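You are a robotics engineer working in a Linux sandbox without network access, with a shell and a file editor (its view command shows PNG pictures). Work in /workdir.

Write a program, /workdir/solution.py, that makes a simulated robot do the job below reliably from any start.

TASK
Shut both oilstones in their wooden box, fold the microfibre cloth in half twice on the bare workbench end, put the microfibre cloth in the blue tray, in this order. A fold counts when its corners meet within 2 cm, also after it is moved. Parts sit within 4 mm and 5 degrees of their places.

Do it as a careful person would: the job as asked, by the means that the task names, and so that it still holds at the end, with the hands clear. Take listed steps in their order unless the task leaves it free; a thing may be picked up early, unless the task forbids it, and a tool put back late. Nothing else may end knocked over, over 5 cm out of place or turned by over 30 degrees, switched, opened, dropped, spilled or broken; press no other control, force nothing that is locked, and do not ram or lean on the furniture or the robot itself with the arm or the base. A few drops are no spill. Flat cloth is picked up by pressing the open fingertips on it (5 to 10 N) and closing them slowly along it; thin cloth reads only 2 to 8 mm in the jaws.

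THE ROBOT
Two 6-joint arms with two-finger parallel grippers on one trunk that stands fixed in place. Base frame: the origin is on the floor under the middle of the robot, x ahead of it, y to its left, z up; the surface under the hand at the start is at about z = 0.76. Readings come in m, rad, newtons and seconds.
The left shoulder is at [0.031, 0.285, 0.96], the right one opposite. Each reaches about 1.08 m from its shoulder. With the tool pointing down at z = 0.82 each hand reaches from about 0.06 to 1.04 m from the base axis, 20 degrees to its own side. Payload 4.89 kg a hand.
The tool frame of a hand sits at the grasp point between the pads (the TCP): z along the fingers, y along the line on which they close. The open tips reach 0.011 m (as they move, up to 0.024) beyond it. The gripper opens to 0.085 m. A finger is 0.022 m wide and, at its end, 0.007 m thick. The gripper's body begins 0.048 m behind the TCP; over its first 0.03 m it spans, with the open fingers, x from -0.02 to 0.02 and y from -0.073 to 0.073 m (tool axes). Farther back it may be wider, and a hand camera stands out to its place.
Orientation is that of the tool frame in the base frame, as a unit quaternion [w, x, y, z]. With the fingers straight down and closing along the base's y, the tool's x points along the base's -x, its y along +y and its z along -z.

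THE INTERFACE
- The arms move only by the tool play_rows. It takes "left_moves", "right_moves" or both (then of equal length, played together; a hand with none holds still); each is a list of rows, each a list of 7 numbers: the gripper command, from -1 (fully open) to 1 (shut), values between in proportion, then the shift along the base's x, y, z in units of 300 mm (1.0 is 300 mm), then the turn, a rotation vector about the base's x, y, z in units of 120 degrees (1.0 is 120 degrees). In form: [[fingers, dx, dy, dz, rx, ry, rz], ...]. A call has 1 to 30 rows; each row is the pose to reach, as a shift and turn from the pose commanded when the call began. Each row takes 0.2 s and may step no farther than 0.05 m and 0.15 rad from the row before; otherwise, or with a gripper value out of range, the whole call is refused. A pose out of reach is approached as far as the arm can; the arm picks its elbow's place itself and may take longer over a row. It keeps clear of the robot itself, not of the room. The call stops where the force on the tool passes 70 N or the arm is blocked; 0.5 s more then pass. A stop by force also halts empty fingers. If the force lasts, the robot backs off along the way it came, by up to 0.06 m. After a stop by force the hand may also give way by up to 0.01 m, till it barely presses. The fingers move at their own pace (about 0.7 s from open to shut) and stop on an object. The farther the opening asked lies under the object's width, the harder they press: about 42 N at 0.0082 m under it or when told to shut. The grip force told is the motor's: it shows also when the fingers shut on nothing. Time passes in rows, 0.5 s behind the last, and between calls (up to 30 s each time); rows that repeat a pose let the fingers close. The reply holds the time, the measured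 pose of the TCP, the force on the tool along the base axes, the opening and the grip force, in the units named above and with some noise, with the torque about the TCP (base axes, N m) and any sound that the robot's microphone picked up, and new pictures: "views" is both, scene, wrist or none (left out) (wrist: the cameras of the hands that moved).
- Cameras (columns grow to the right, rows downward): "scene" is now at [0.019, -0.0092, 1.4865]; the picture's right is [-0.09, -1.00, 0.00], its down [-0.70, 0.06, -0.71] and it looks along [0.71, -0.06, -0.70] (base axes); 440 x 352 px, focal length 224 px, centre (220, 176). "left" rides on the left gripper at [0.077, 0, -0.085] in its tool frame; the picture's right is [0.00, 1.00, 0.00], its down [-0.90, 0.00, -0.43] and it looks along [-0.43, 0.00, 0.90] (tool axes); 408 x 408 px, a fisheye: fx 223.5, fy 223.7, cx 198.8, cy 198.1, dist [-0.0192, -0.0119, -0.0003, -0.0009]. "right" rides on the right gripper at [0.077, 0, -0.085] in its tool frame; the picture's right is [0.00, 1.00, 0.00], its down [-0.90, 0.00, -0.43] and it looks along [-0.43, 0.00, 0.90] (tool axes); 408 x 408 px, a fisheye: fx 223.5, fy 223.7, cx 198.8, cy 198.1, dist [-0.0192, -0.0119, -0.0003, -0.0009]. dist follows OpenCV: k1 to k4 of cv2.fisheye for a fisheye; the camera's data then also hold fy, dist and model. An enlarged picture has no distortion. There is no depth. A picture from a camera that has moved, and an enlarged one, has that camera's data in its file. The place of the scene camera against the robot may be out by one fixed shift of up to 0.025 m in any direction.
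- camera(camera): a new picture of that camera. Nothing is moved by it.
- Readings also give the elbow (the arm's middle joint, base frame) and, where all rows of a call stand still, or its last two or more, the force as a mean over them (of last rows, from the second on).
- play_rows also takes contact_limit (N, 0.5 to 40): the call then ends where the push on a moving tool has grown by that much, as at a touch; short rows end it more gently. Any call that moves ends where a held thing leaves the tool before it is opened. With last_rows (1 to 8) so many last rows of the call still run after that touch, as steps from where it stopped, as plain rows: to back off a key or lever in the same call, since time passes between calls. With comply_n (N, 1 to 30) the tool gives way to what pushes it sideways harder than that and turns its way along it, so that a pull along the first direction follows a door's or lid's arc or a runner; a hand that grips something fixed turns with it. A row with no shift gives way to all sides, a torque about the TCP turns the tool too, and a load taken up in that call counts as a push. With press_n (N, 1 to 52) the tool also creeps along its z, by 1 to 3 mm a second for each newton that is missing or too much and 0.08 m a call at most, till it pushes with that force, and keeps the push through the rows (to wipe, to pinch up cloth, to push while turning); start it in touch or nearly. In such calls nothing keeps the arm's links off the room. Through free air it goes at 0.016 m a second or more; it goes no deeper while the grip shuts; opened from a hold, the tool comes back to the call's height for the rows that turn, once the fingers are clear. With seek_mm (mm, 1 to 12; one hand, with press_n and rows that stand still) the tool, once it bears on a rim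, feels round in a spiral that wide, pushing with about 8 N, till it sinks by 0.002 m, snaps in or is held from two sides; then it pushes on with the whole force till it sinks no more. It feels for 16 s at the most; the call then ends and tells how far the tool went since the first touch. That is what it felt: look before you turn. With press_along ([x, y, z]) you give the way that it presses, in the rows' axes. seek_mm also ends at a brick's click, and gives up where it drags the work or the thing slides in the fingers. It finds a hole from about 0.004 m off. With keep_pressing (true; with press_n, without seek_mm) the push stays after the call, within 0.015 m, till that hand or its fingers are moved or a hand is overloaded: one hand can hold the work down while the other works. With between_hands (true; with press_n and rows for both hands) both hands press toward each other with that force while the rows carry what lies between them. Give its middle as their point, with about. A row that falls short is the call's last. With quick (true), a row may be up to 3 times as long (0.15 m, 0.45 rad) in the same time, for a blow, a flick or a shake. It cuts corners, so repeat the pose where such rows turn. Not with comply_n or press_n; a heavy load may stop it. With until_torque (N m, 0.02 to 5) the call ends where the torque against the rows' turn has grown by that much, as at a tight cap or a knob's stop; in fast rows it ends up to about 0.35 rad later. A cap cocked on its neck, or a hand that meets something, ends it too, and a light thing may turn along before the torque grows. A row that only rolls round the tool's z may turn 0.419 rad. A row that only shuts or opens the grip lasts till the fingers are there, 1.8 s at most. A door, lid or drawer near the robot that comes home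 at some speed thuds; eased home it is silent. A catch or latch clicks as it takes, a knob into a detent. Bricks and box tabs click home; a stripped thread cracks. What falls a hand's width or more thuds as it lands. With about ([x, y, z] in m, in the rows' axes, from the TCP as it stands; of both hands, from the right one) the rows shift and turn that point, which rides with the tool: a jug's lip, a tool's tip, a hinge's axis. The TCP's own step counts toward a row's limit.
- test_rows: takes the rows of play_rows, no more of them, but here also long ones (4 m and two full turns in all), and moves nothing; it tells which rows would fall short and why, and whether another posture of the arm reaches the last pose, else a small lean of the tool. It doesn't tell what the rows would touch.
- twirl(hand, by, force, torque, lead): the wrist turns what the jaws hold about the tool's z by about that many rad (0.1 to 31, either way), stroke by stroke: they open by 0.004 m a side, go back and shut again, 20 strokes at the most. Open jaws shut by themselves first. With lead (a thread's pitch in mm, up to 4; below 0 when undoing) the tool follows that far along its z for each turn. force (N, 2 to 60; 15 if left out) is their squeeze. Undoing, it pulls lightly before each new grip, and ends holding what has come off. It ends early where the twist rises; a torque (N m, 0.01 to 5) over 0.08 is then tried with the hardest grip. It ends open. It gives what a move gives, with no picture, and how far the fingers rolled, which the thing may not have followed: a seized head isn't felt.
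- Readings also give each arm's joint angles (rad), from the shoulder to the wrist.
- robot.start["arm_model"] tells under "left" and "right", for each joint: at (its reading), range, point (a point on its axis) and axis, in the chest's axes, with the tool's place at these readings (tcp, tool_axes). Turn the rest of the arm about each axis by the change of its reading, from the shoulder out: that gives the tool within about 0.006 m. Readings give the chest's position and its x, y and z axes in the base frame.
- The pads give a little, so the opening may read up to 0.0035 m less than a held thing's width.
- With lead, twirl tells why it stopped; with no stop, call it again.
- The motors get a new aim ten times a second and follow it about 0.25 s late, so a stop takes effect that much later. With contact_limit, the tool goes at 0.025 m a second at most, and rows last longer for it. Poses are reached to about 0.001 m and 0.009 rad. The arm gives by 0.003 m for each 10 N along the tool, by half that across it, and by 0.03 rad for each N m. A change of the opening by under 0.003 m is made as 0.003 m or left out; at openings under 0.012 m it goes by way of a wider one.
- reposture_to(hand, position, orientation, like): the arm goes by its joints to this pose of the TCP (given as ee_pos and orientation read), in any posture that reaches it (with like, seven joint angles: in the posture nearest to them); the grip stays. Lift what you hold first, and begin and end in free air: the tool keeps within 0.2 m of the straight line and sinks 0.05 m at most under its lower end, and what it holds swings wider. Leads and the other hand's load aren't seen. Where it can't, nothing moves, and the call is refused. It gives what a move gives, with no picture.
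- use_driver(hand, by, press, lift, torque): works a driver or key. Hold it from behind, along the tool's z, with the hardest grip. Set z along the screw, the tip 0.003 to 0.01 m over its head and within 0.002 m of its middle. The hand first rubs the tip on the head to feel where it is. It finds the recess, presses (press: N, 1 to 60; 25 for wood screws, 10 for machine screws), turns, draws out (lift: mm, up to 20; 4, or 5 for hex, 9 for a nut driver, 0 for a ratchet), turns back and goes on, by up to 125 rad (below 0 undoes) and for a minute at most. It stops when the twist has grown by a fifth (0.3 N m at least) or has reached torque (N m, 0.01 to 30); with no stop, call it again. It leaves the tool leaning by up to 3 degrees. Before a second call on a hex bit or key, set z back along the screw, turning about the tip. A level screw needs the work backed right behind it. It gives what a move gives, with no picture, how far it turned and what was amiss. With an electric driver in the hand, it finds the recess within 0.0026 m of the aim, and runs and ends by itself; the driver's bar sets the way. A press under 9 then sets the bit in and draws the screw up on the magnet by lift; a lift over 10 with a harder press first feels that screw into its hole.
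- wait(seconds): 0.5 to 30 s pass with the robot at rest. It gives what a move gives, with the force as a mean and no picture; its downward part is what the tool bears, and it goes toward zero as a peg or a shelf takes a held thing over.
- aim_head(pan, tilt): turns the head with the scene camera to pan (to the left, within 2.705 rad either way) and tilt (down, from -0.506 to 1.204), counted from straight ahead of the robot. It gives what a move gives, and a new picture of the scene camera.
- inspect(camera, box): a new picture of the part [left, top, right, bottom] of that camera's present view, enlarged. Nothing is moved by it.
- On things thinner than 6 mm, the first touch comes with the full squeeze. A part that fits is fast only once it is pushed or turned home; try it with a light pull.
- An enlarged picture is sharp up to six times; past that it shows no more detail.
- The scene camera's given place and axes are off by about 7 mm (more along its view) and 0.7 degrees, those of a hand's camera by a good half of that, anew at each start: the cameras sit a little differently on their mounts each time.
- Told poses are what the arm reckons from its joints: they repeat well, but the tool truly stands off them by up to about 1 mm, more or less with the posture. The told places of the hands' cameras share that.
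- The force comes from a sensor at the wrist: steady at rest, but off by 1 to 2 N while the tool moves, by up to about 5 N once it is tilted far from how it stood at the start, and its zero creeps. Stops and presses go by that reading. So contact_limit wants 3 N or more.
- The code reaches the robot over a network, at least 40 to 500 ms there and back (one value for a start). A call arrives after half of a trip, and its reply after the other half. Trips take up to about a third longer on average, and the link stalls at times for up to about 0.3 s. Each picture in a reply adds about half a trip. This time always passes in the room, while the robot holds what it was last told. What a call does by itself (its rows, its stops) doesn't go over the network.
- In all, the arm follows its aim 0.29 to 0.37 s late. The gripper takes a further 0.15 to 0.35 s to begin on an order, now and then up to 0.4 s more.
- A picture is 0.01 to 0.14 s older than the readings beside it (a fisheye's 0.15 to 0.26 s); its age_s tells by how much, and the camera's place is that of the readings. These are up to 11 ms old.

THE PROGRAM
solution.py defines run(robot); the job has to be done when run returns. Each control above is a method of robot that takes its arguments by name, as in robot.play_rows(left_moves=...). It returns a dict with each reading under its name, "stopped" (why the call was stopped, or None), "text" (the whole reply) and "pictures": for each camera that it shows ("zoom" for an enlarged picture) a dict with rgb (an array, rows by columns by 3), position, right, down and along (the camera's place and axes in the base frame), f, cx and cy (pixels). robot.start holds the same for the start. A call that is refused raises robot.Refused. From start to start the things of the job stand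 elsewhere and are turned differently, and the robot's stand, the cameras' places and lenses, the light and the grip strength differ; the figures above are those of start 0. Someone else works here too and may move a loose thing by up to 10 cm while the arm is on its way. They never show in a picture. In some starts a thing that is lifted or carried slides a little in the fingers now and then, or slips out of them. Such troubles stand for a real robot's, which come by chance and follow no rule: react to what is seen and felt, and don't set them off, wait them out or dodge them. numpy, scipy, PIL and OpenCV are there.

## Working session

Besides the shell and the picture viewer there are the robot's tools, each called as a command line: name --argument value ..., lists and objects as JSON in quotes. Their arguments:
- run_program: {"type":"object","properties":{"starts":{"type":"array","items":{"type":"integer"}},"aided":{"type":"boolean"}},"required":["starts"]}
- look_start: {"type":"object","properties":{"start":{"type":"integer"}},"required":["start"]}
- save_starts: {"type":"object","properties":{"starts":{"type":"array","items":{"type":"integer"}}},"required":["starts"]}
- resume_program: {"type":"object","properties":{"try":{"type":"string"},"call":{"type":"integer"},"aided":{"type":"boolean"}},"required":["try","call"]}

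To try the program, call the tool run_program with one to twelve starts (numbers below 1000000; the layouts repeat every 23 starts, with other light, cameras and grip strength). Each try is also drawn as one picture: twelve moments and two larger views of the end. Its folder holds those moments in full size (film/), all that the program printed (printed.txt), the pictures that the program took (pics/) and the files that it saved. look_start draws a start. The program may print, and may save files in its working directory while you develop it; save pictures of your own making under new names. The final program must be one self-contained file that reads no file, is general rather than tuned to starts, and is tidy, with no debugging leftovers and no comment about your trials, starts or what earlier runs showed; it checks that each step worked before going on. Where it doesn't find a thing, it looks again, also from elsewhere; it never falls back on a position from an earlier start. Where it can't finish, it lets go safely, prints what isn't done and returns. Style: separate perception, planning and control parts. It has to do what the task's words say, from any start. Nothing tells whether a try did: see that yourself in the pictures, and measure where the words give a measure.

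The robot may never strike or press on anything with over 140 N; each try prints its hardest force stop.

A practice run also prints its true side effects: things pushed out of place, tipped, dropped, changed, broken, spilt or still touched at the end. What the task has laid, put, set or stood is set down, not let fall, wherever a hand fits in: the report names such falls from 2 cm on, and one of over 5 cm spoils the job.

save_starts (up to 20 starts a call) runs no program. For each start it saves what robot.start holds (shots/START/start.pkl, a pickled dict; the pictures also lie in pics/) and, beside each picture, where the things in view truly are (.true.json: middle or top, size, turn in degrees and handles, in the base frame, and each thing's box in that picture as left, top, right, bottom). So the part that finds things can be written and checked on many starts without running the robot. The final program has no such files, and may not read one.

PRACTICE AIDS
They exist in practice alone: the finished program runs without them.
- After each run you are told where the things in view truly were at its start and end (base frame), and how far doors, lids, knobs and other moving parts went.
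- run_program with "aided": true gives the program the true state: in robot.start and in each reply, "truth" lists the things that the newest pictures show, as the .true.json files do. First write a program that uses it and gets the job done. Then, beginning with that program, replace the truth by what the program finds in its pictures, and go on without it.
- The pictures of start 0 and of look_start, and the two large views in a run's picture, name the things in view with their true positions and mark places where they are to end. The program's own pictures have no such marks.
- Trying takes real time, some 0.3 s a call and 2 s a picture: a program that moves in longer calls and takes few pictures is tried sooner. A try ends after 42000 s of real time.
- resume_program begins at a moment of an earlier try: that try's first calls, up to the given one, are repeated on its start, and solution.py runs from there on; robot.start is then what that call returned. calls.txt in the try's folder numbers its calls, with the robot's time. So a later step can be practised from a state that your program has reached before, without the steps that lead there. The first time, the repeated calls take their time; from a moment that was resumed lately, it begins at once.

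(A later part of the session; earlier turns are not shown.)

View /workdir/view/rights0.png

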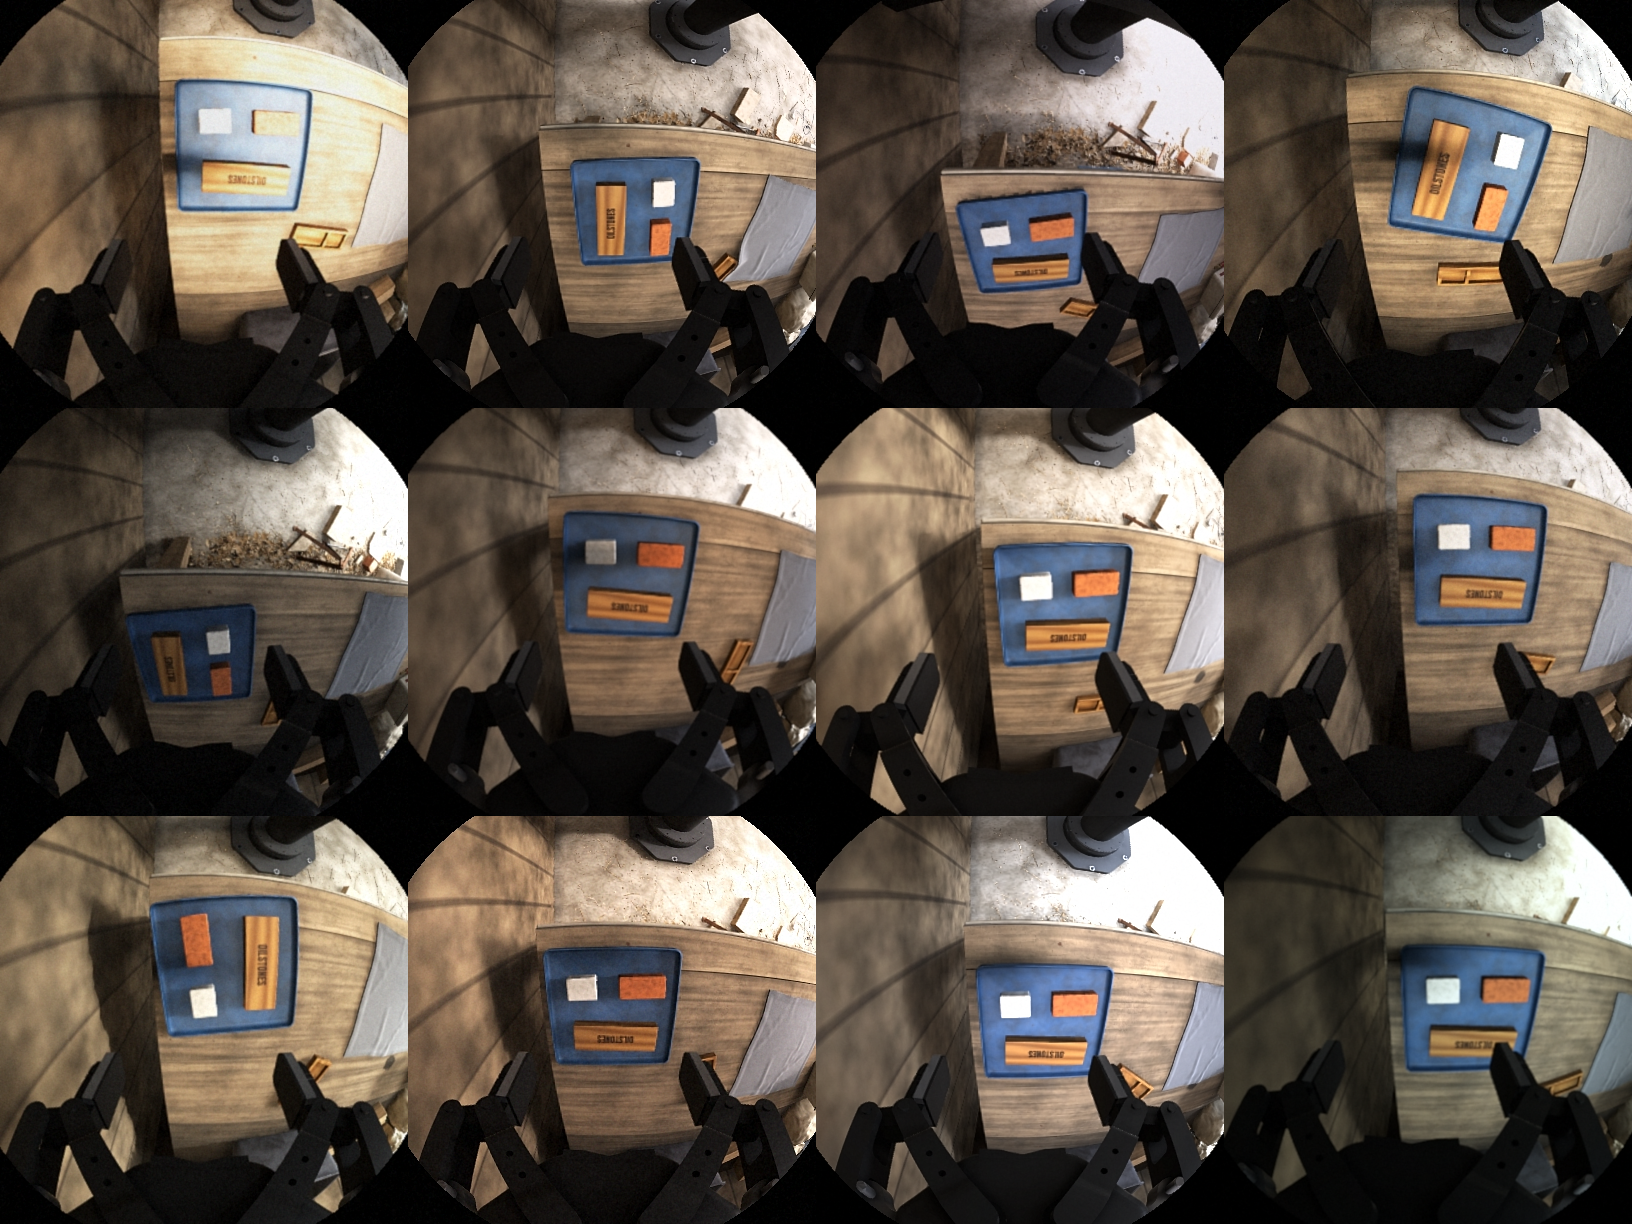

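```bash
cd /workdir; cat > dev/base.py <<'E'
import numpy as np, cv2, pickle, time
from scipy.spatial.transform import Rotation as Rot

def down(yaw):
    return Rot.from_euler('z', yaw) * Rot.from_quat([0, 1, 0, 0])

def rot_of(q):
    return Rot.from_quat([q[1], q[2], q[3], q[0]])

def grip_cmd(w):
    return float(np.clip(1 - 2 * w / 0.085, -1, 1))

class R0:
    def __init__(s, robot):
        s.r = robot; s.last = robot.start; s.n = 0
        s.cmd = {h: s.meas(h) for h in ('left', 'right')}
        s.w = {h: (0.085 if s.last[h+'_width']>0.08 else 0.0 if s.last[h+'_gripper_force']>5 else s.last[h+'_width']) for h in ('left','right')}
        s.truth = {}
        s.note(s.last)
    def note(s, rep):
        s.last = rep
        tr = rep.get('truth')
        if tr:
            if isinstance(tr, dict): tr = tr.get('things', [])
            for t in tr: s.truth[t['name']] = t
    def meas(s, h):
        return np.array(s.last[h + '_ee_pos']), rot_of(s.last[h + '_orientation'])
    def play(s, paths, **kw):
        n = max(len(p) for p in paths.values())
        views = kw.pop('views', None)
        for i in range(0, n, 30):
            a = {}; ends = {}
            for h, p in paths.items():
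                p = list(p) + [p[-1]] * (n - len(p))
                p0, r0 = s.cmd[h]
                a[h + '_moves'] = [[grip_cmd(w), *((np.array(x) - p0) / 0.3), *((r * r0.inv()).as_rotvec() / np.radians(120))] for x, r, w in p[i:i + 30]]
                a[h + '_moves'] = [[float(v) for v in row] for row in a[h + '_moves']]
                ends[h] = p[i:i + 30][-1]
            if views and i + 30 >= n: a['views'] = views
            rep = s.r.play_rows(**a, **kw); s.note(rep)
            for h in paths:
                s.w[h] = ends[h][2]
                s.cmd[h] = (np.array(ends[h][0], float), ends[h][1])
                if rep['stopped'] or 'press_n' in kw: s.cmd[h] = (s.meas(h)[0], s.meas(h)[1] if rep['stopped'] and False else ends[h][1])
            if rep['stopped']: break
        return rep
    def line(s, h, pos=None, rot=None, w=None, step=0.04, n=None, hold=0, start=None):
        p0, r0 = start or s.cmd[h]
        pos = p0 if pos is None else np.array(pos, float); rot = r0 if rot is None else rot
        w = s.w[h] if w is None else w
        rv = (rot * r0.inv()).as_rotvec()
        n = max(n or 1, int(np.ceil(np.linalg.norm(pos - p0) / step)), int(np.ceil(np.linalg.norm(rv) / 0.14)))
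        P = [(p0 + (pos - p0) * k / n, Rot.from_rotvec(rv * k / n) * r0, w) for k in range(1, n + 1)]
        return P + [P[-1]] * hold
    def go(s, h, pos=None, rot=None, w=None, step=0.04, hold=0, **kw):
        return s.play({h: s.line(h, pos, rot, w, step, hold=hold)}, **kw)
    def snap(s, cam, name=None, box=None):
        rep = s.r.camera(camera=cam) if box is None else s.r.inspect(camera=cam, box=box)
        s.note(rep) if 'left_ee_pos' in rep else None
        pic = rep['pictures'][cam if box is None else 'zoom']
        if name: pickle.dump((pic, rep.get('truth')), open(name + '.pkl', 'wb'))
        return pic
E
cat > dev/e1.py <<'E'
def run(robot):
    c = R0(robot)
    print(type(robot.start['truth']), list(c.truth))
    b = c.truth['wooden box']; yaw = np.radians(b['yaw'])
    bp = np.array(b['centre'])
    t0=time.time()
    rep = c.go('right', [bp[0], bp[1], 1.0], down(0), views='wrist'); print(rep['text'], list(rep), time.time()-t0)
    rep = c.go('right', [bp[0]+0.03, bp[1], 0.86], down(yaw-np.pi/2), views='wrist', hold=2)
    c.snap('right', 'box1')
    p = c.snap('right', 'box1z', [100, 60, 300, 260]); print({k:v for k,v in p.items() if k!='rgb'}, p['rgb'].shape)
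    p = c.snap('right', 'box1z2', [20, 100, 380, 240]); print({k:v for k,v in p.items() if k!='rgb'}, p['rgb'].shape)
    rep = c.go('right', [bp[0]+0.06, bp[1], 0.83], hold=2)
    c.snap('right', 'box2')
    c.snap('right', 'box2z', [40, 20, 360, 220])
    c.go('right', [bp[0]+0.06, bp[1], 0.9])
    # fingertip reach against opening
    c.go('right', [0.66, -0.1, 0.9], down(0))
    for w in (0.085, 0.07, 0.054, 0.04, 0.02, 0.0):
        c.go('right', [0.66, -0.1, 0.80], w=w, hold=4)
        rep = c.go('right', [0.66, -0.1, 0.76], step=0.003, contact_limit=4)
        print(w, rep['right_width'], rep['right_ee_pos'], rep['right_wrist_force'], rep['stopped'], rep['time_s'])
        if w==0.085: print(rep['text'])
        r2 = robot.wait(seconds=0.5); print('   ', r2['right_ee_pos'], r2['right_wrist_force'])
        r2 = robot.play_rows(right_moves=[[grip_cmd(w),0,0,0.01/0.3,0,0,0]]*2); print('   up10', r2['right_ee_pos'], r2['right_wrist_force'])
        c.note(r2); c.cmd['right']=(c.meas('right')[0], c.cmd['right'][1])
    c.go('right', [0.66, -0.1, 0.9], w=0.085)
    l = c.truth['wooden lid']['centre']
    c.go('right', [l[0]+0.03, l[1], 0.88], hold=2)
    c.snap('right', 'lid1')
    c.snap('right', 'lid1z', [40, 60, 360, 260])
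    c.go('right', [l[0]-0.04, l[1], 0.88], hold=2)
    c.snap('right', 'st1')
    c.snap('right', 'st1z', [40, 60, 360, 260])
    c.go('right', [0.5, -0.35, 1.05]); c.go('left', [0.5, 0.4, 1.05])
    c.snap('scene', 'sc')
    p=c.snap('scene', 'scz', [110,130,320,230]); print(p['rgb'].shape, p['f'])
    print(time.time()-t0)
E
cat dev/base.py dev/e1.py > solution.py
```

```text
(no output)
```

run_program --starts '[0]' --aided true

```text
start 0: the program ran to its end; ended at 71 s after 45 calls; force stops 0; side effects: none; picture: runs/004_start0/film.png
truly, at the start (base frame, m): wooden box middle [0.885, -0.12, 0.769], turned 80.0 degrees; long oilstone middle [0.643, -0.265, 0.776], turned -89.0 degrees; short oilstone middle [0.644, -0.368, 0.776], turned -89.0 degrees; wooden lid middle [0.743, -0.312, 0.775], turned -93.0 degrees; microfibre cloth middle [0.773, 0.162, 0.763], its own corners [[0.605, 0.329, 0.763], [0.608, 0.005, 0.764], [0.931, 0.002, 0.763], [0.927, 0.325, 0.765]], 100% lying open; bare workbench end top [0.71, -0.04, 0.76], turned -90.0 degrees; hone tray top [0.693, -0.316, 0.764], turned -91.0 degrees; blue tray middle [0.693, -0.316, 0.77], turned -91.0 degrees
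truly, at the end (base frame, m): wooden box middle [0.885, -0.12, 0.769], turned 80.0 degrees; long oilstone middle [0.643, -0.265, 0.776], turned -89.0 degrees; short oilstone middle [0.644, -0.368, 0.776], turned -89.0 degrees; wooden lid middle [0.743, -0.312, 0.775], turned -93.0 degrees; microfibre cloth middle [0.773, 0.162, 0.763], its own corners [[0.605, 0.329, 0.763], [0.608, 0.005, 0.764], [0.931, 0.002, 0.763], [0.927, 0.325, 0.765]], 100% lying open; bare workbench end top [0.71, -0.04, 0.76], turned -90.0 degrees; hone tray top [0.693, -0.316, 0.764], turned -91.0 degrees; blue tray middle [0.693, -0.316, 0.77], turned -91.0 degrees; charger lead middle [0.782, 0.533, 0.786]; charger clip jaw middle [0.81, 0.419, 0.772], turned to -0.0 degrees (shut 0.0, open 22.0); charger clip middle [0.811, 0.417, 0.766], turned -80.0 degrees; old water pump middle [0.715, 0.711, 0.84], turned -90.0 degrees
truly, parts that move: charger clip jaw turns from 0 (shut) to 22 (open) degrees: -0 at the start, -0 to -0 on the way, -0 at the end
_gripper_force: 0.0
left_joint angles: [0.213, 0.223, 0.0, 1.417, 1.641, 1.571, 0.213]
left_elbow: [0.1509, 0.3929, 1.374]
right_ee_pos: [0.6415, -0.1015, 0.7707]
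right_orientation: [0.006, 0.002, 1.0, 0.0]
right_wrist_force: [0.9, 0.0, 1.4]
right_torque: [-0.02, 0.1, 0.01]
right_width: 0.0852
right_gripper_force: 0.6
right_joint angles: [0.298, 0.686, 0.0, 1.67, 2.368, 1.574, 0.302]
right_elbow: [0.3151, -0.3341, 1.289]
right joints allow a turn about the tool's z of: [2.618, -3.316]
chest position: [0.0, 0.0001, 0.9599]
chest axes: [[1.0, 0.0, 0.0], [0.0, 1.0, 0.0], [0.0, 0.0, 1.0]]
head pan, tilt: [-0.087, 0.777]
stopped in row 3 (right hand): the force on the tool changed by as much as was asked; the commanded pose now lies on the row's line, as far along as the tool got
    [0.6414, -0.1016, 0.7708] [1.1, 0.0, 0.6]
   up10 [0.6413, -0.1018, 0.78] [0.0, -0.5, 0.7]
0.07 0.0704 [0.6598, -0.099, 0.7759] [0.9, -0.6, 0.8] stopped in row 11 (right hand): the force on the tool changed by as much as was asked; the commanded pose now lies on the row's line, as far along as the tool got 24.9
    [0.6597, -0.099, 0.7759] [1.0, -0.7, 0.4]
   up10 [0.6598, -0.0993, 0.7853] [0.9, -0.5, -0.7]
0.054 0.0544 [0.66, -0.1002, 0.7798] [-0.3, -0.4, 1.4] stopped in row 10 (right hand): the force on the tool changed by as much as was asked; the commanded pose now lies on the row's line, as far along as the tool got 32.4
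    [0.66, -0.1002, 0.7798] [-0.8, -0.2, 0.9]
   up10 [0.6601, -0.1005, 0.7897] [0.2, 0.2, -0.8]
0.04 0.0404 [0.66, -0.0994, 0.7823] [-0.2, 0.0, 0.6] stopped in row 9 (right hand): the force on the tool changed by as much as was asked; the commanded pose now lies on the row's line, as far along as the tool got 39.6
    [0.66, -0.0994, 0.7823] [0.0, 0.0, -0.1]
   up10 [0.6599, -0.0993, 0.7925] [0.5, -0.6, -0.6]
0.02 0.0204 [0.66, -0.1003, 0.7838] [0.2, 0.1, 1.2] stopped in row 8 (right hand): the force on the tool changed by as much as was asked; the commanded pose now lies on the row's line, as far along as the tool got 46.8
    [0.66, -0.1003, 0.7839] [0.3, -0.3, 0.4]
   up10 [0.66, -0.1, 0.794] [0.6, 0.2, 0.0]
0.0 0.0 [0.6602, -0.1001, 0.7836] [1.5, 0.0, 0.9] stopped in row 8 (right hand): the force on the tool changed by as much as was asked; the commanded pose now lies on the row's line, as far along as the tool got 53.9
    [0.6602, -0.1001, 0.7836] [1.2, -0.1, 0.9]
   up10 [0.6601, -0.1001, 0.7931] [0.3, 0.4, -1.1]
(352, 440, 3) 469.9
101.39430904388428
```

```bash
cd /workdir; ls runs/004_start0 runs/004_start0/*/; head -c 3500 runs/004_start0/printed.txt; cat runs/004_start0/calls.txt | head -20
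```

```text
runs/004_start0:
box1.pkl
box1z.pkl
box1z2.pkl
box2.pkl
box2z.pkl
calls.txt
film
film.png
lid1.pkl
lid1z.pkl
pics
printed.txt
sc.pkl
scz.pkl
solution.py
st1.pkl
st1z.pkl

runs/004_start0/film/:
00_0s.png
01_5s.png
02_11s.png
03_22s.png
04_28s.png
05_34s.png
06_40s.png
07_47s.png
08_54s.png
09_67s.png
10_70s.png
11_71s.png

runs/004_start0/pics/:
000_left.json
000_left.png
000_right.json
000_right.png
000_scene.json
000_scene.png
001_right.json
001_right.png
002_right.json
002_right.png
004_right.json
004_right.png
005_zoom.json
005_zoom.png
006_zoom.json
006_zoom.png
008_right.json
008_right.png
009_zoom.json
009_zoom.png
047_right.json
047_right.png
048_zoom.json
048_zoom.png
050_right.json
050_right.png
051_zoom.json
051_zoom.png
055_scene.json
055_scene.png
056_zoom.json
056_zoom.png
<class 'list'> ['wooden box', 'long oilstone', 'short oilstone', 'wooden lid', 'microfibre cloth', 'bare workbench end', 'hone tray', 'blue tray']
time_s: 2.9
left_ee_pos: [0.6036, 0.1654, 1.1053]
left_orientation: [0.0, 0.0, 1.0, 0.0]
left_wrist_force: [-0.2, -0.2, -0.6]
left_torque: [0.02, -0.03, -0.01]
left_width: 0.0852
left_gripper_force: 0.1
left_joint angles: [0.213, 0.223, 0.0, 1.417, 1.641, 1.571, 0.213]
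left_elbow: [0.1499, 0.3932, 1.3739]
right_ee_pos: [0.8847, -0.1201, 0.9997]
right_orientation: [0.002, -0.001, 1.0, -0.001]
right_wrist_force: [0.5, -0.3, -0.7]
right_torque: [0.03, 0.06, -0.01]
right_width: 0.0852
right_gripper_force: 0.0
right_joint angles: [0.195, 1.201, 0.0, 0.037, 1.241, 1.573, 0.195]
right_elbow: [0.4471, -0.336, 1.1139]
right joints allow a turn about the tool's z of: [2.793, -3.142]
chest position: [0.0001, 0.0001, 0.9599]
chest axes: [[1.0, 0.0001, 0.0], [-0.0001, 1.0, 0.0001], [0.0, -0.0001, 1.0]]
head pan, tilt: [-0.087, 0.777] ['stopped', 'text', 'time_s', 'left_ee_pos', 'left_orientation', 'left_wrist_force', 'left_torque', 'left_width', 'left_gripper_force', 'left_joint angles', 'left_elbow', 'right_ee_pos', 'right_orientation', 'right_wrist_force', 'right_torque', 'right_width', 'right_gripper_force', 'right_joint angles', 'right_elbow', "right joints allow a turn about the tool's z of", 'chest position', 'chest axes', 'head pan, tilt', 'truth', 'pictures'] 5.147925615310669
{'position': array([ 0.8387, -0.107 ,  0.9445]), 'right': array([0.1717, 0.9851, 0.0013]), 'down': array([ 0.8872, -0.1553,  0.4345]), 'along': array([ 0.4282, -0.0735, -0.9007]), 'f': 354.9, 'cx': 200.8, 'cy': 290.0, 'age_s': 0.252} (408, 408, 3)
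{'position': array([ 0.8387, -0.107 ,  0.9445]), 'right': array([0.1717, 0.9851, 0.0013]), 'down': array([ 0.8873, -0.1552,  0.4344]), 'along': array([ 0.4281, -0.0735, -0.9007]), 'f': 168.6, 'cx': 201.2, 'cy': 238.1, 'age_s': 0.247} (408, 408, 3)
0.085 0.0852 [0.6415, -0.1015, 0.7707] [0.9, 0.0, 1.4] stopped in row 3 (right hand): the force on the tool changed by as much as was asked; the commanded pose now lies on the row's line, as far along as the tool got 17.1
time_s: 17.1
left_ee_pos: [0.6036, 0.1653, 1.1053]
left_orientation: [0.0, 0.0, 1.0, 0.0]
left_wrist_force: [0.1, 0.5, -0.7]
left_torque: [-0.06, 0.01, 0.0]
left_width: 0.0852
left_gripper_force: 0.0
left_joint angles: [0.213, 0.223, 0.0, 1.417, 1.641, 1.571, 0.213]
left_elbow: [0.1509, 0.3929, 1.374]
right_ee_pos: [0.6415, -0.1015, 0.7707]
right_orientation: [0.006, 0.002, 1.0, 0.0]
right_wrist_force: [0.9, 0.0, 1.4]
right_torque: [-0.02, 0.1, 0.01]
right_width: 0.0852
right_gripper_force: 0.6
right_joint angles: [0.298, 0.686, 0.0, 1.67, 2.368, 1.574, 0.302]
right_elbow: [0.3151, -0.3341, 1.289]
right joints allow a turn about the tool's z of: [2.618, -3.316]
chest position: [0.0, 0.0001, 0.9599]
chest axes: [[1.0, 0.0, 0.0], [0.0, 1.0, 0.0], [0.0, 0.0, 1.0]]
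head pan, tilt: [-0.087, 0.777]
stopped in row 3 (right hand): the force on the tool changed by as much as was asked; the commanded pose now lies on the row's line, as far along as the tool got
    [0.6414, -0.1016, 0.7708] [1.1, 0.0, 0.6]
   up10 [0.6413, -0.1018, 0.78] [0.0, -0.5, 0.7]
0.07 0.0704 [0.6598, -0.099, 0.7759] [0.9, -0.6, 0.8] stopped in row 11 (right hand): the force on the tool changed by as much as was asked; the commanded pose now lies on the row's line, as far along as the tool got 24.9
    [0.6597, -0.099, 0.7759] [1.0, -0.7, 0.4]
   up10 [0.651 2.9 s play_rows
2 5.2 s play_rows
3 5.7 s camera
4 6.3 s inspect
5 6.8 s inspect
6 8.4 s play_rows
7 8.7 s camera
8 9.2 s inspect
9 10.6 s play_rows
10 13.3 s play_rows
11 15.7 s play_rows
12 17.1 s play_rows
13 18.4 s wait
14 19.8 s play_rows
15 21.8 s play_rows
16 24.9 s play_rows
17 26.2 s wait
18 27.6 s play_rows
19 29.6 s play_rows
20 32.4 s play_rows
```

View /workdir/runs/004_start0/film.png

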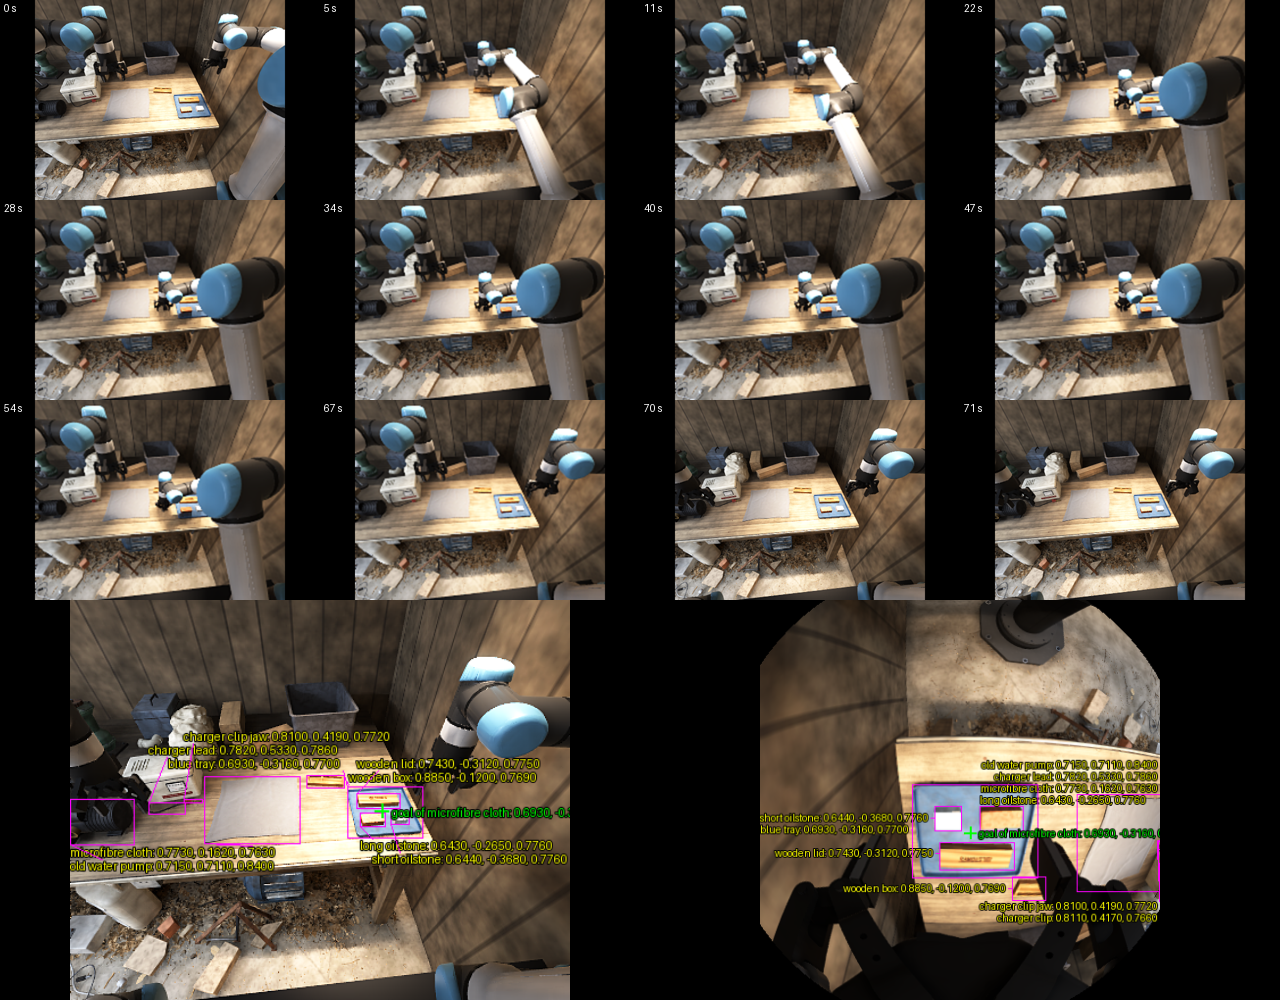

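```bash
cd /workdir; cat > dev/mont.py <<'E'
import sys
from PIL import Image
out=sys.argv[1]; cols=int(sys.argv[2]); sc=float(sys.argv[3]); fs=sys.argv[4:]
ims=[Image.open(f).convert('RGB') for f in fs]
ims=[i.resize((int(i.width*sc),int(i.height*sc)),Image.LANCZOS) for i in ims]
w=max(i.width for i in ims); h=max(i.height for i in ims)
W=Image.new('RGB',(w*cols,h*((len(ims)+cols-1)//cols)))
for k,i in enumerate(ims): W.paste(i,((k%cols)*w,(k//cols)*h))
W.save('/workdir/view/'+out+'.png')
E
cd runs/004_start0/pics; python3 ../../../dev/mont.py m 3 1.3 004_right.png 005_zoom.png 008_right.png 047_right.png 051_zoom.png 056_zoom.png
```

```text
(no output)
```

View /workdir/view/m.png

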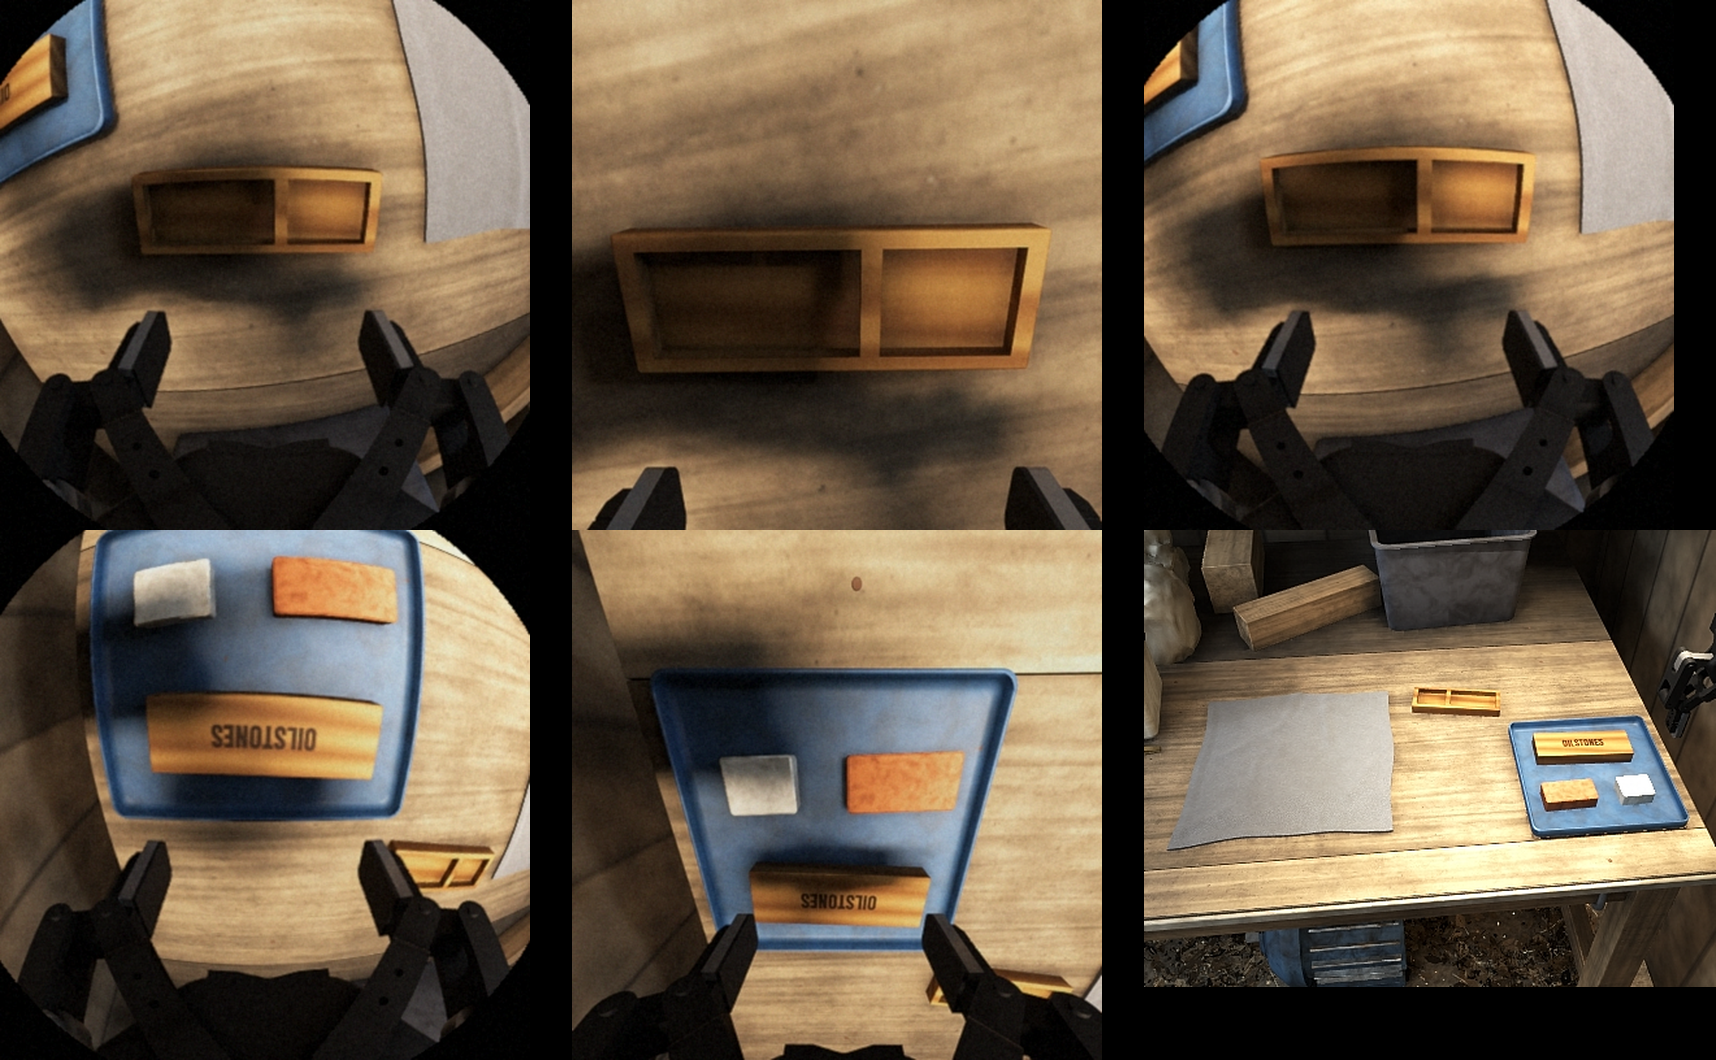

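```bash
cd /workdir; cat > dev/cam.py <<'E'
import numpy as np, cv2, json, pickle
def project(p, X):
    X=np.asarray(X,float); d=X-np.array(p['position'])
    x=d@np.array(p['right']); y=d@np.array(p['down']); z=d@np.array(p['along'])
    if p.get('model')=='fisheye':
        r=np.hypot(x,y)+1e-12; t=np.arctan2(r,z); k=p['dist']; t2=t*t
        s=t*(1+t2*(k[0]+t2*(k[1]+t2*(k[2]+t2*k[3]))))/r
        s=np.where(t<1.25,s,1e4)
    else: s=1/np.maximum(z,1e-6)
    return np.stack([p['f']*x*s+p['cx'], p.get('fy',p['f'])*y*s+p['cy']],-1)
def ortho(p, c, z, w, h, res, yaw=0, off=-0.5):
    # picture up = +x (rotated by yaw), left = +y
    u=(np.arange(int(w/res))+0.5)*res-w/2; v=(np.arange(int(h/res))+0.5)*res-h/2
    U,V=np.meshgrid(u,v); a=-V; b=-U
    X=np.stack([c[0]+a*np.cos(yaw)-b*np.sin(yaw), c[1]+a*np.sin(yaw)+b*np.cos(yaw), np.full_like(a,z)],-1)
    uv=(project(p,X)+off).astype(np.float32)
    return cv2.remap(p['rgb'],uv[...,0],uv[...,1],cv2.INTER_CUBIC)
def load(path):
    p=json.load(open(path[:-4]+'.json')); p['rgb']=cv2.imread(path)[...,::-1].copy(); return p
def save(name,im): cv2.imwrite('/workdir/view/'+name+'.png',np.ascontiguousarray(im[...,::-1]) if im.ndim==3 else im)
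E
python3 - <<'E'
import sys; sys.path.insert(0,'dev')
from cam import *
R='runs/004_start0/pics/'
ims=[]
for f in ['004_right','005_zoom','008_right','009_zoom','056_zoom','001_right']:
    p=load(R+f+'.png')
    im=ortho(p,(0.885,-0.12),0.778,0.2,0.08,0.00025,np.radians(80-90)).copy()
    for k in range(0,801,40): cv2.line(im,(k,0),(k,8 if k!=400 else 30),(0,255,0),1)
    for k in range(0,321,40): cv2.line(im,(0,k),(8 if k!=160 else 30,k),(0,255,0),1)
    cv2.rectangle(im,(400-312,160-108),(400+312,160+108),(0,255,255),1)
    ims.append(im)
save('m',np.vstack([np.hstack(ims[i:i+2]) for i in (0,2,4)]))
p=load(R+'000_right.png'); q=load(R+'055_scene.png')
a=[ortho(p,(0.7,-0.2),0.76,1.2,1.2,0.0025),ortho(p,(0.3,-0.2),0.0,1.2,1.2,0.0025),ortho(q,(0.9,-0.2),0.76,1.2,1.2,0.0025)]
save('m2',np.hstack(a))
E
```

```text
(no output)
```

View /workdir/view/m.png

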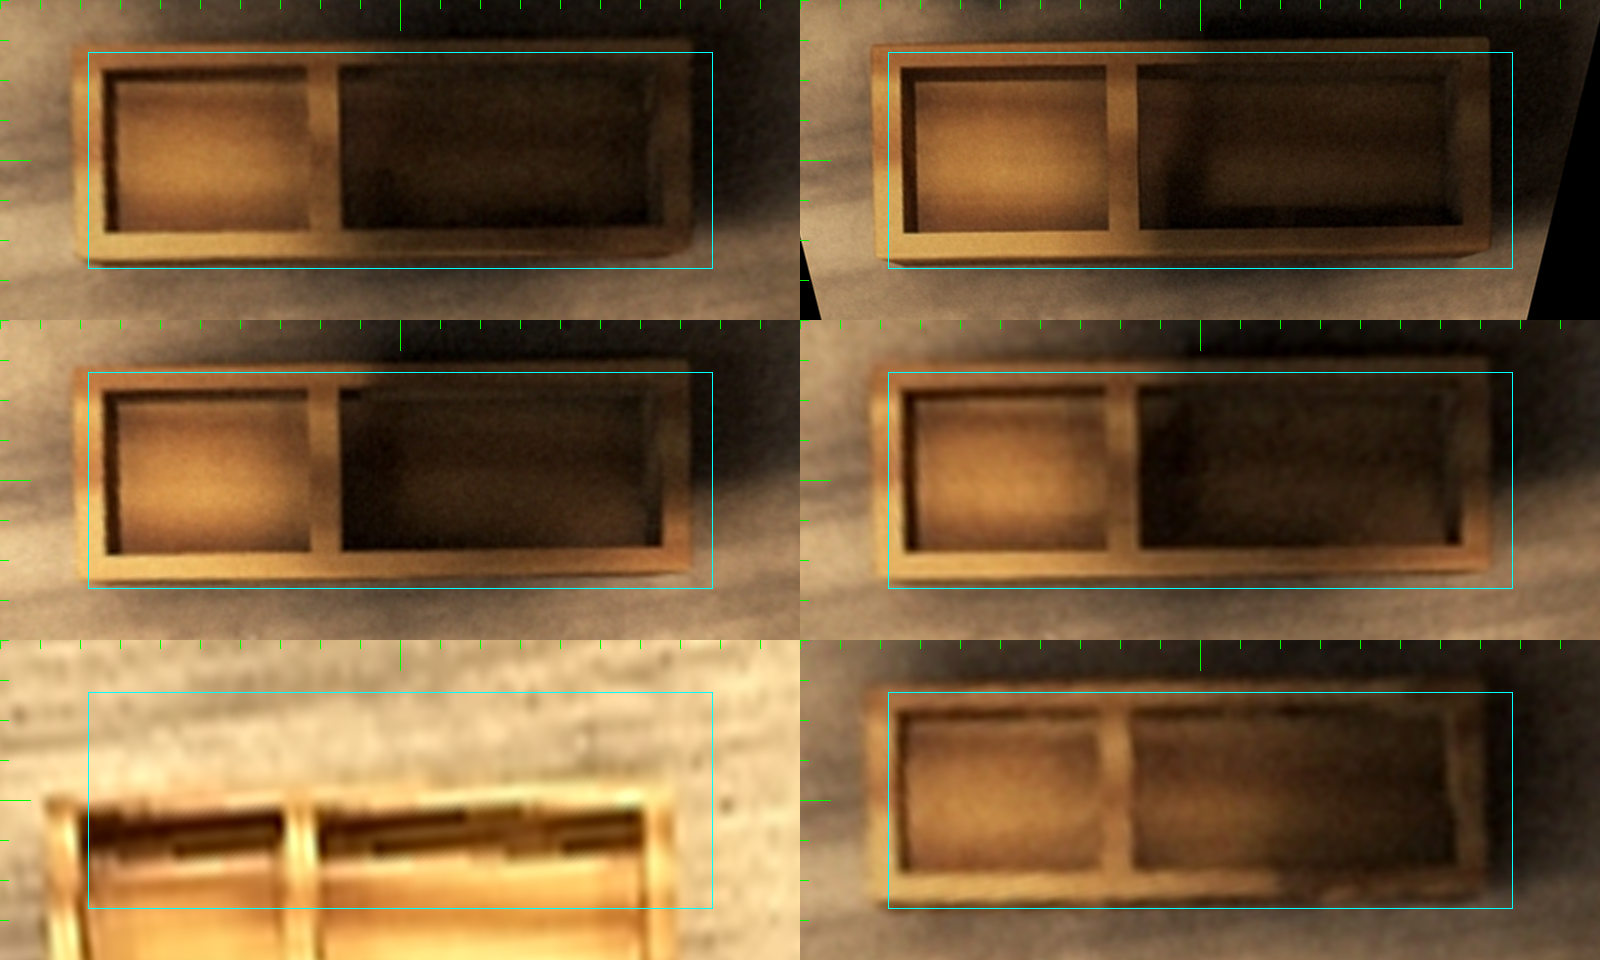

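View /workdir/view/m2.png

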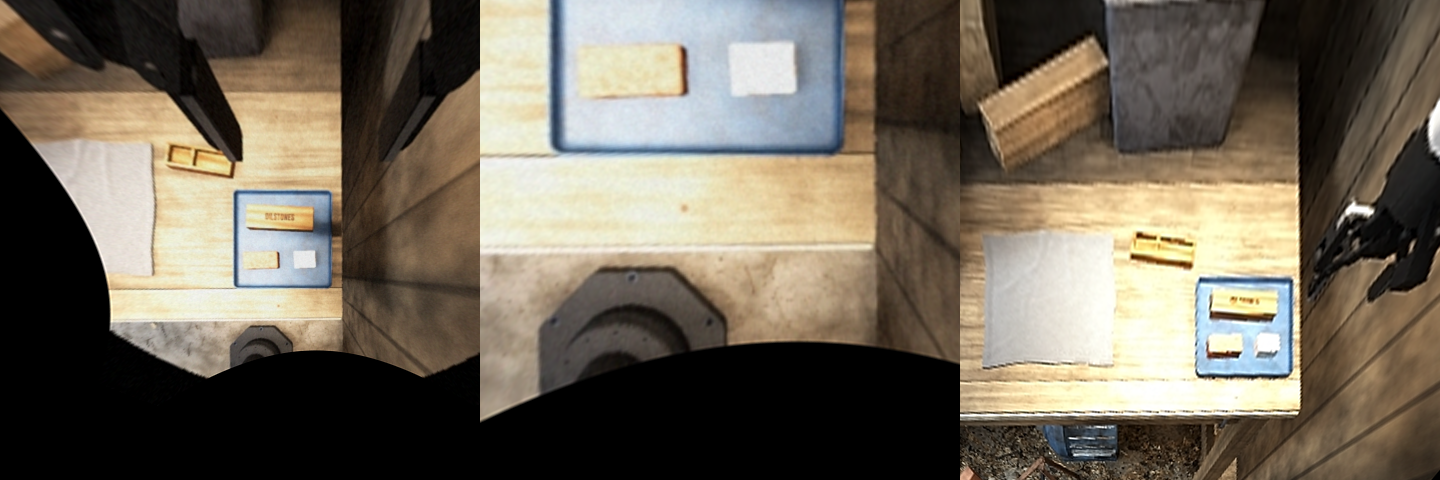

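```bash
cd /workdir; cat >> dev/base.py <<'E'

def tip(w):
    return float(np.interp(w, [0, 0.02, 0.04, 0.054, 0.07, 0.085], [0.0237, 0.0238, 0.0223, 0.0198, 0.0159, 0.0107]))

def unit(v):
    v = np.array(v, float); return v / np.linalg.norm(v)

def project(p, X):
    X=np.asarray(X,float); d=X-np.array(p['position'])
    x=d@np.array(p['right']); y=d@np.array(p['down']); z=d@np.array(p['along'])
    return np.stack([p['f']*x/z+p['cx'], p['f']*y/z+p['cy']],-1)

def zoom_at(c, centre, half):
    p = c.r.start['pictures'].get('scene') if c.r.start.get('pictures') else None
    if p is None:
        p = getattr(c, 'scene', None) or c.snap('scene'); c.scene = p
    u, v = project(p, centre); d = np.linalg.norm(np.array(centre) - p['position'])
    h = p['f'] * half / d
    return c.snap('scene', box=[int(max(u - h * 1.25,0)), int(max(v - h,0)), int(min(u + h * 1.25,439)), int(min(v + h,351))])

def corners(c):
    return np.array(c.truth['microfibre cloth']['own_corners'])

def report(c, tag):
    K = corners(c); t = c.truth['microfibre cloth']
    print(tag, 't', c.last['time_s'], np.round(K * 1000).astype(int).tolist(), 'open', t.get('lies_open'), 'top', t.get('top_z'),
          'd', {f'{i}{j}': int(1000 * np.linalg.norm(K[i] - K[j])) for i in range(4) for j in range(i + 1, 4)})

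def pinch(c, pts, rots, w0, press=7, z0=0.76, rate=0.005):
    H = list(pts)
    c.play({h: c.line(h, [*pts[h][:2], z0 + 0.07], rots[h], w0) for h in H})
    c.play({h: c.line(h, [*pts[h][:2], z0 + tip(w0) + 0.014], hold=1) for h in H})
    for h in H:
        rep = c.go(h, [*pts[h][:2], z0 + tip(w0) - 0.004], step=0.003, contact_limit=3.5)
        print('touch', h, rep[h + '_ee_pos'], rep[h + '_wrist_force'], 'layer mm', round((rep[h+'_ee_pos'][2]-tip(w0)-0.76)*1000,1))
    n = int(np.ceil(w0 / rate))
    ws = [w0] * 4 + list(np.linspace(w0, 0, n + 1)[1:]) + [0] * 3
    rep = c.play({h: [(*c.cmd[h], w) for w in ws] for h in H}, press_n=press)
    for h in H: print('pinched', h, rep[h + '_ee_pos'], rep[h + '_wrist_force'], rep[h + '_width'], rep[h + '_gripper_force'], rep['stopped'])
E
cat > dev/e2.py <<'E'
import os
def run(robot):
    c = R0(robot)
    print(os.getcwd(), os.listdir('.'))
    import re
    m = re.findall(r'start(\d+)', os.getcwd()); var = int(m[-1]) // 23 if m else 0
    K = corners(c); report(c, 'start')
    far = {'left': K[3], 'right': K[2]}; near = {'left': K[0], 'right': K[1]}
    ey = unit(K[3] - K[2]); ex = unit(K[3] + K[2] - K[0] - K[1]); a = np.arctan2(ex[1], ex[0])
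    side = {'left': 1, 'right': -1}
    mid = K.mean(0)
    w0 = 0.04
    if var == 0:   # across the edge, outer finger off the cloth
        off = {h: -ex * 0.012 - side[h] * ey * 0.015 for h in far}; rots = {h: down(a - side[h] * np.pi / 2) for h in far}
    elif var == 1: # across the edge, both fingers on
        off = {h: -ex * 0.028 - side[h] * ey * 0.015 for h in far}; rots = {h: down(a - side[h] * np.pi / 2) for h in far}
    else:          # along the edge
        off = {h: -ex * 0.012 - side[h] * ey * 0.028 for h in far}; rots = {h: down(a) for h in far}
    pts = {h: far[h] + off[h] for h in far}
    pinch(c, pts, rots, w0)
    c.snap('left', box=[120, 150, 280, 310]); report(c, 'pinched')
    P0 = {h: c.cmd[h][0] for h in far}
    c.play({h: c.line(h, P0[h] + [0, 0, 0.04] - ex * 0.02, step=0.01) for h in far})
    print([c.last[h + '_width'] for h in far])
    c.snap('left', box=[120, 150, 280, 310]); zoom_at(c, mid, 0.25); report(c, 'lifted')
    L = 0.323 - 0.02
    path = {}
    for h in far:
        path[h] = [(P0[h] - ex * L * s + [0, 0, z], rots[h], 0) for s, z in zip(np.linspace(0.1, 1, 24), np.interp(np.linspace(0.1, 1, 24), [0.1, 0.3, 0.5, 0.7, 0.9, 1], [0.05, 0.11, 0.13, 0.11, 0.05, 0.012]))]
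    c.play({h: path[h][:12] for h in far}); zoom_at(c, mid, 0.25); report(c, 'half')
    c.play({h: path[h][12:] for h in far}); zoom_at(c, mid, 0.25); c.snap('left', box=[120, 150, 280, 310]); report(c, 'over')
    c.play({h: c.line(h, w=0.04, hold=3) for h in far}); c.snap('left', box=[120, 150, 280, 310]); report(c, 'open')
    c.play({h: c.line(h, c.cmd[h][0] + [0, 0, 0.08], step=0.02) for h in far})
    c.play({h: c.line(h, [0.5, side[h] * 0.38, 1.05]) for h in far})
    zoom_at(c, mid, 0.25); report(c, 'end')
E
cat dev/base.py dev/e2.py > solution.py
```

```text
(no output)
```

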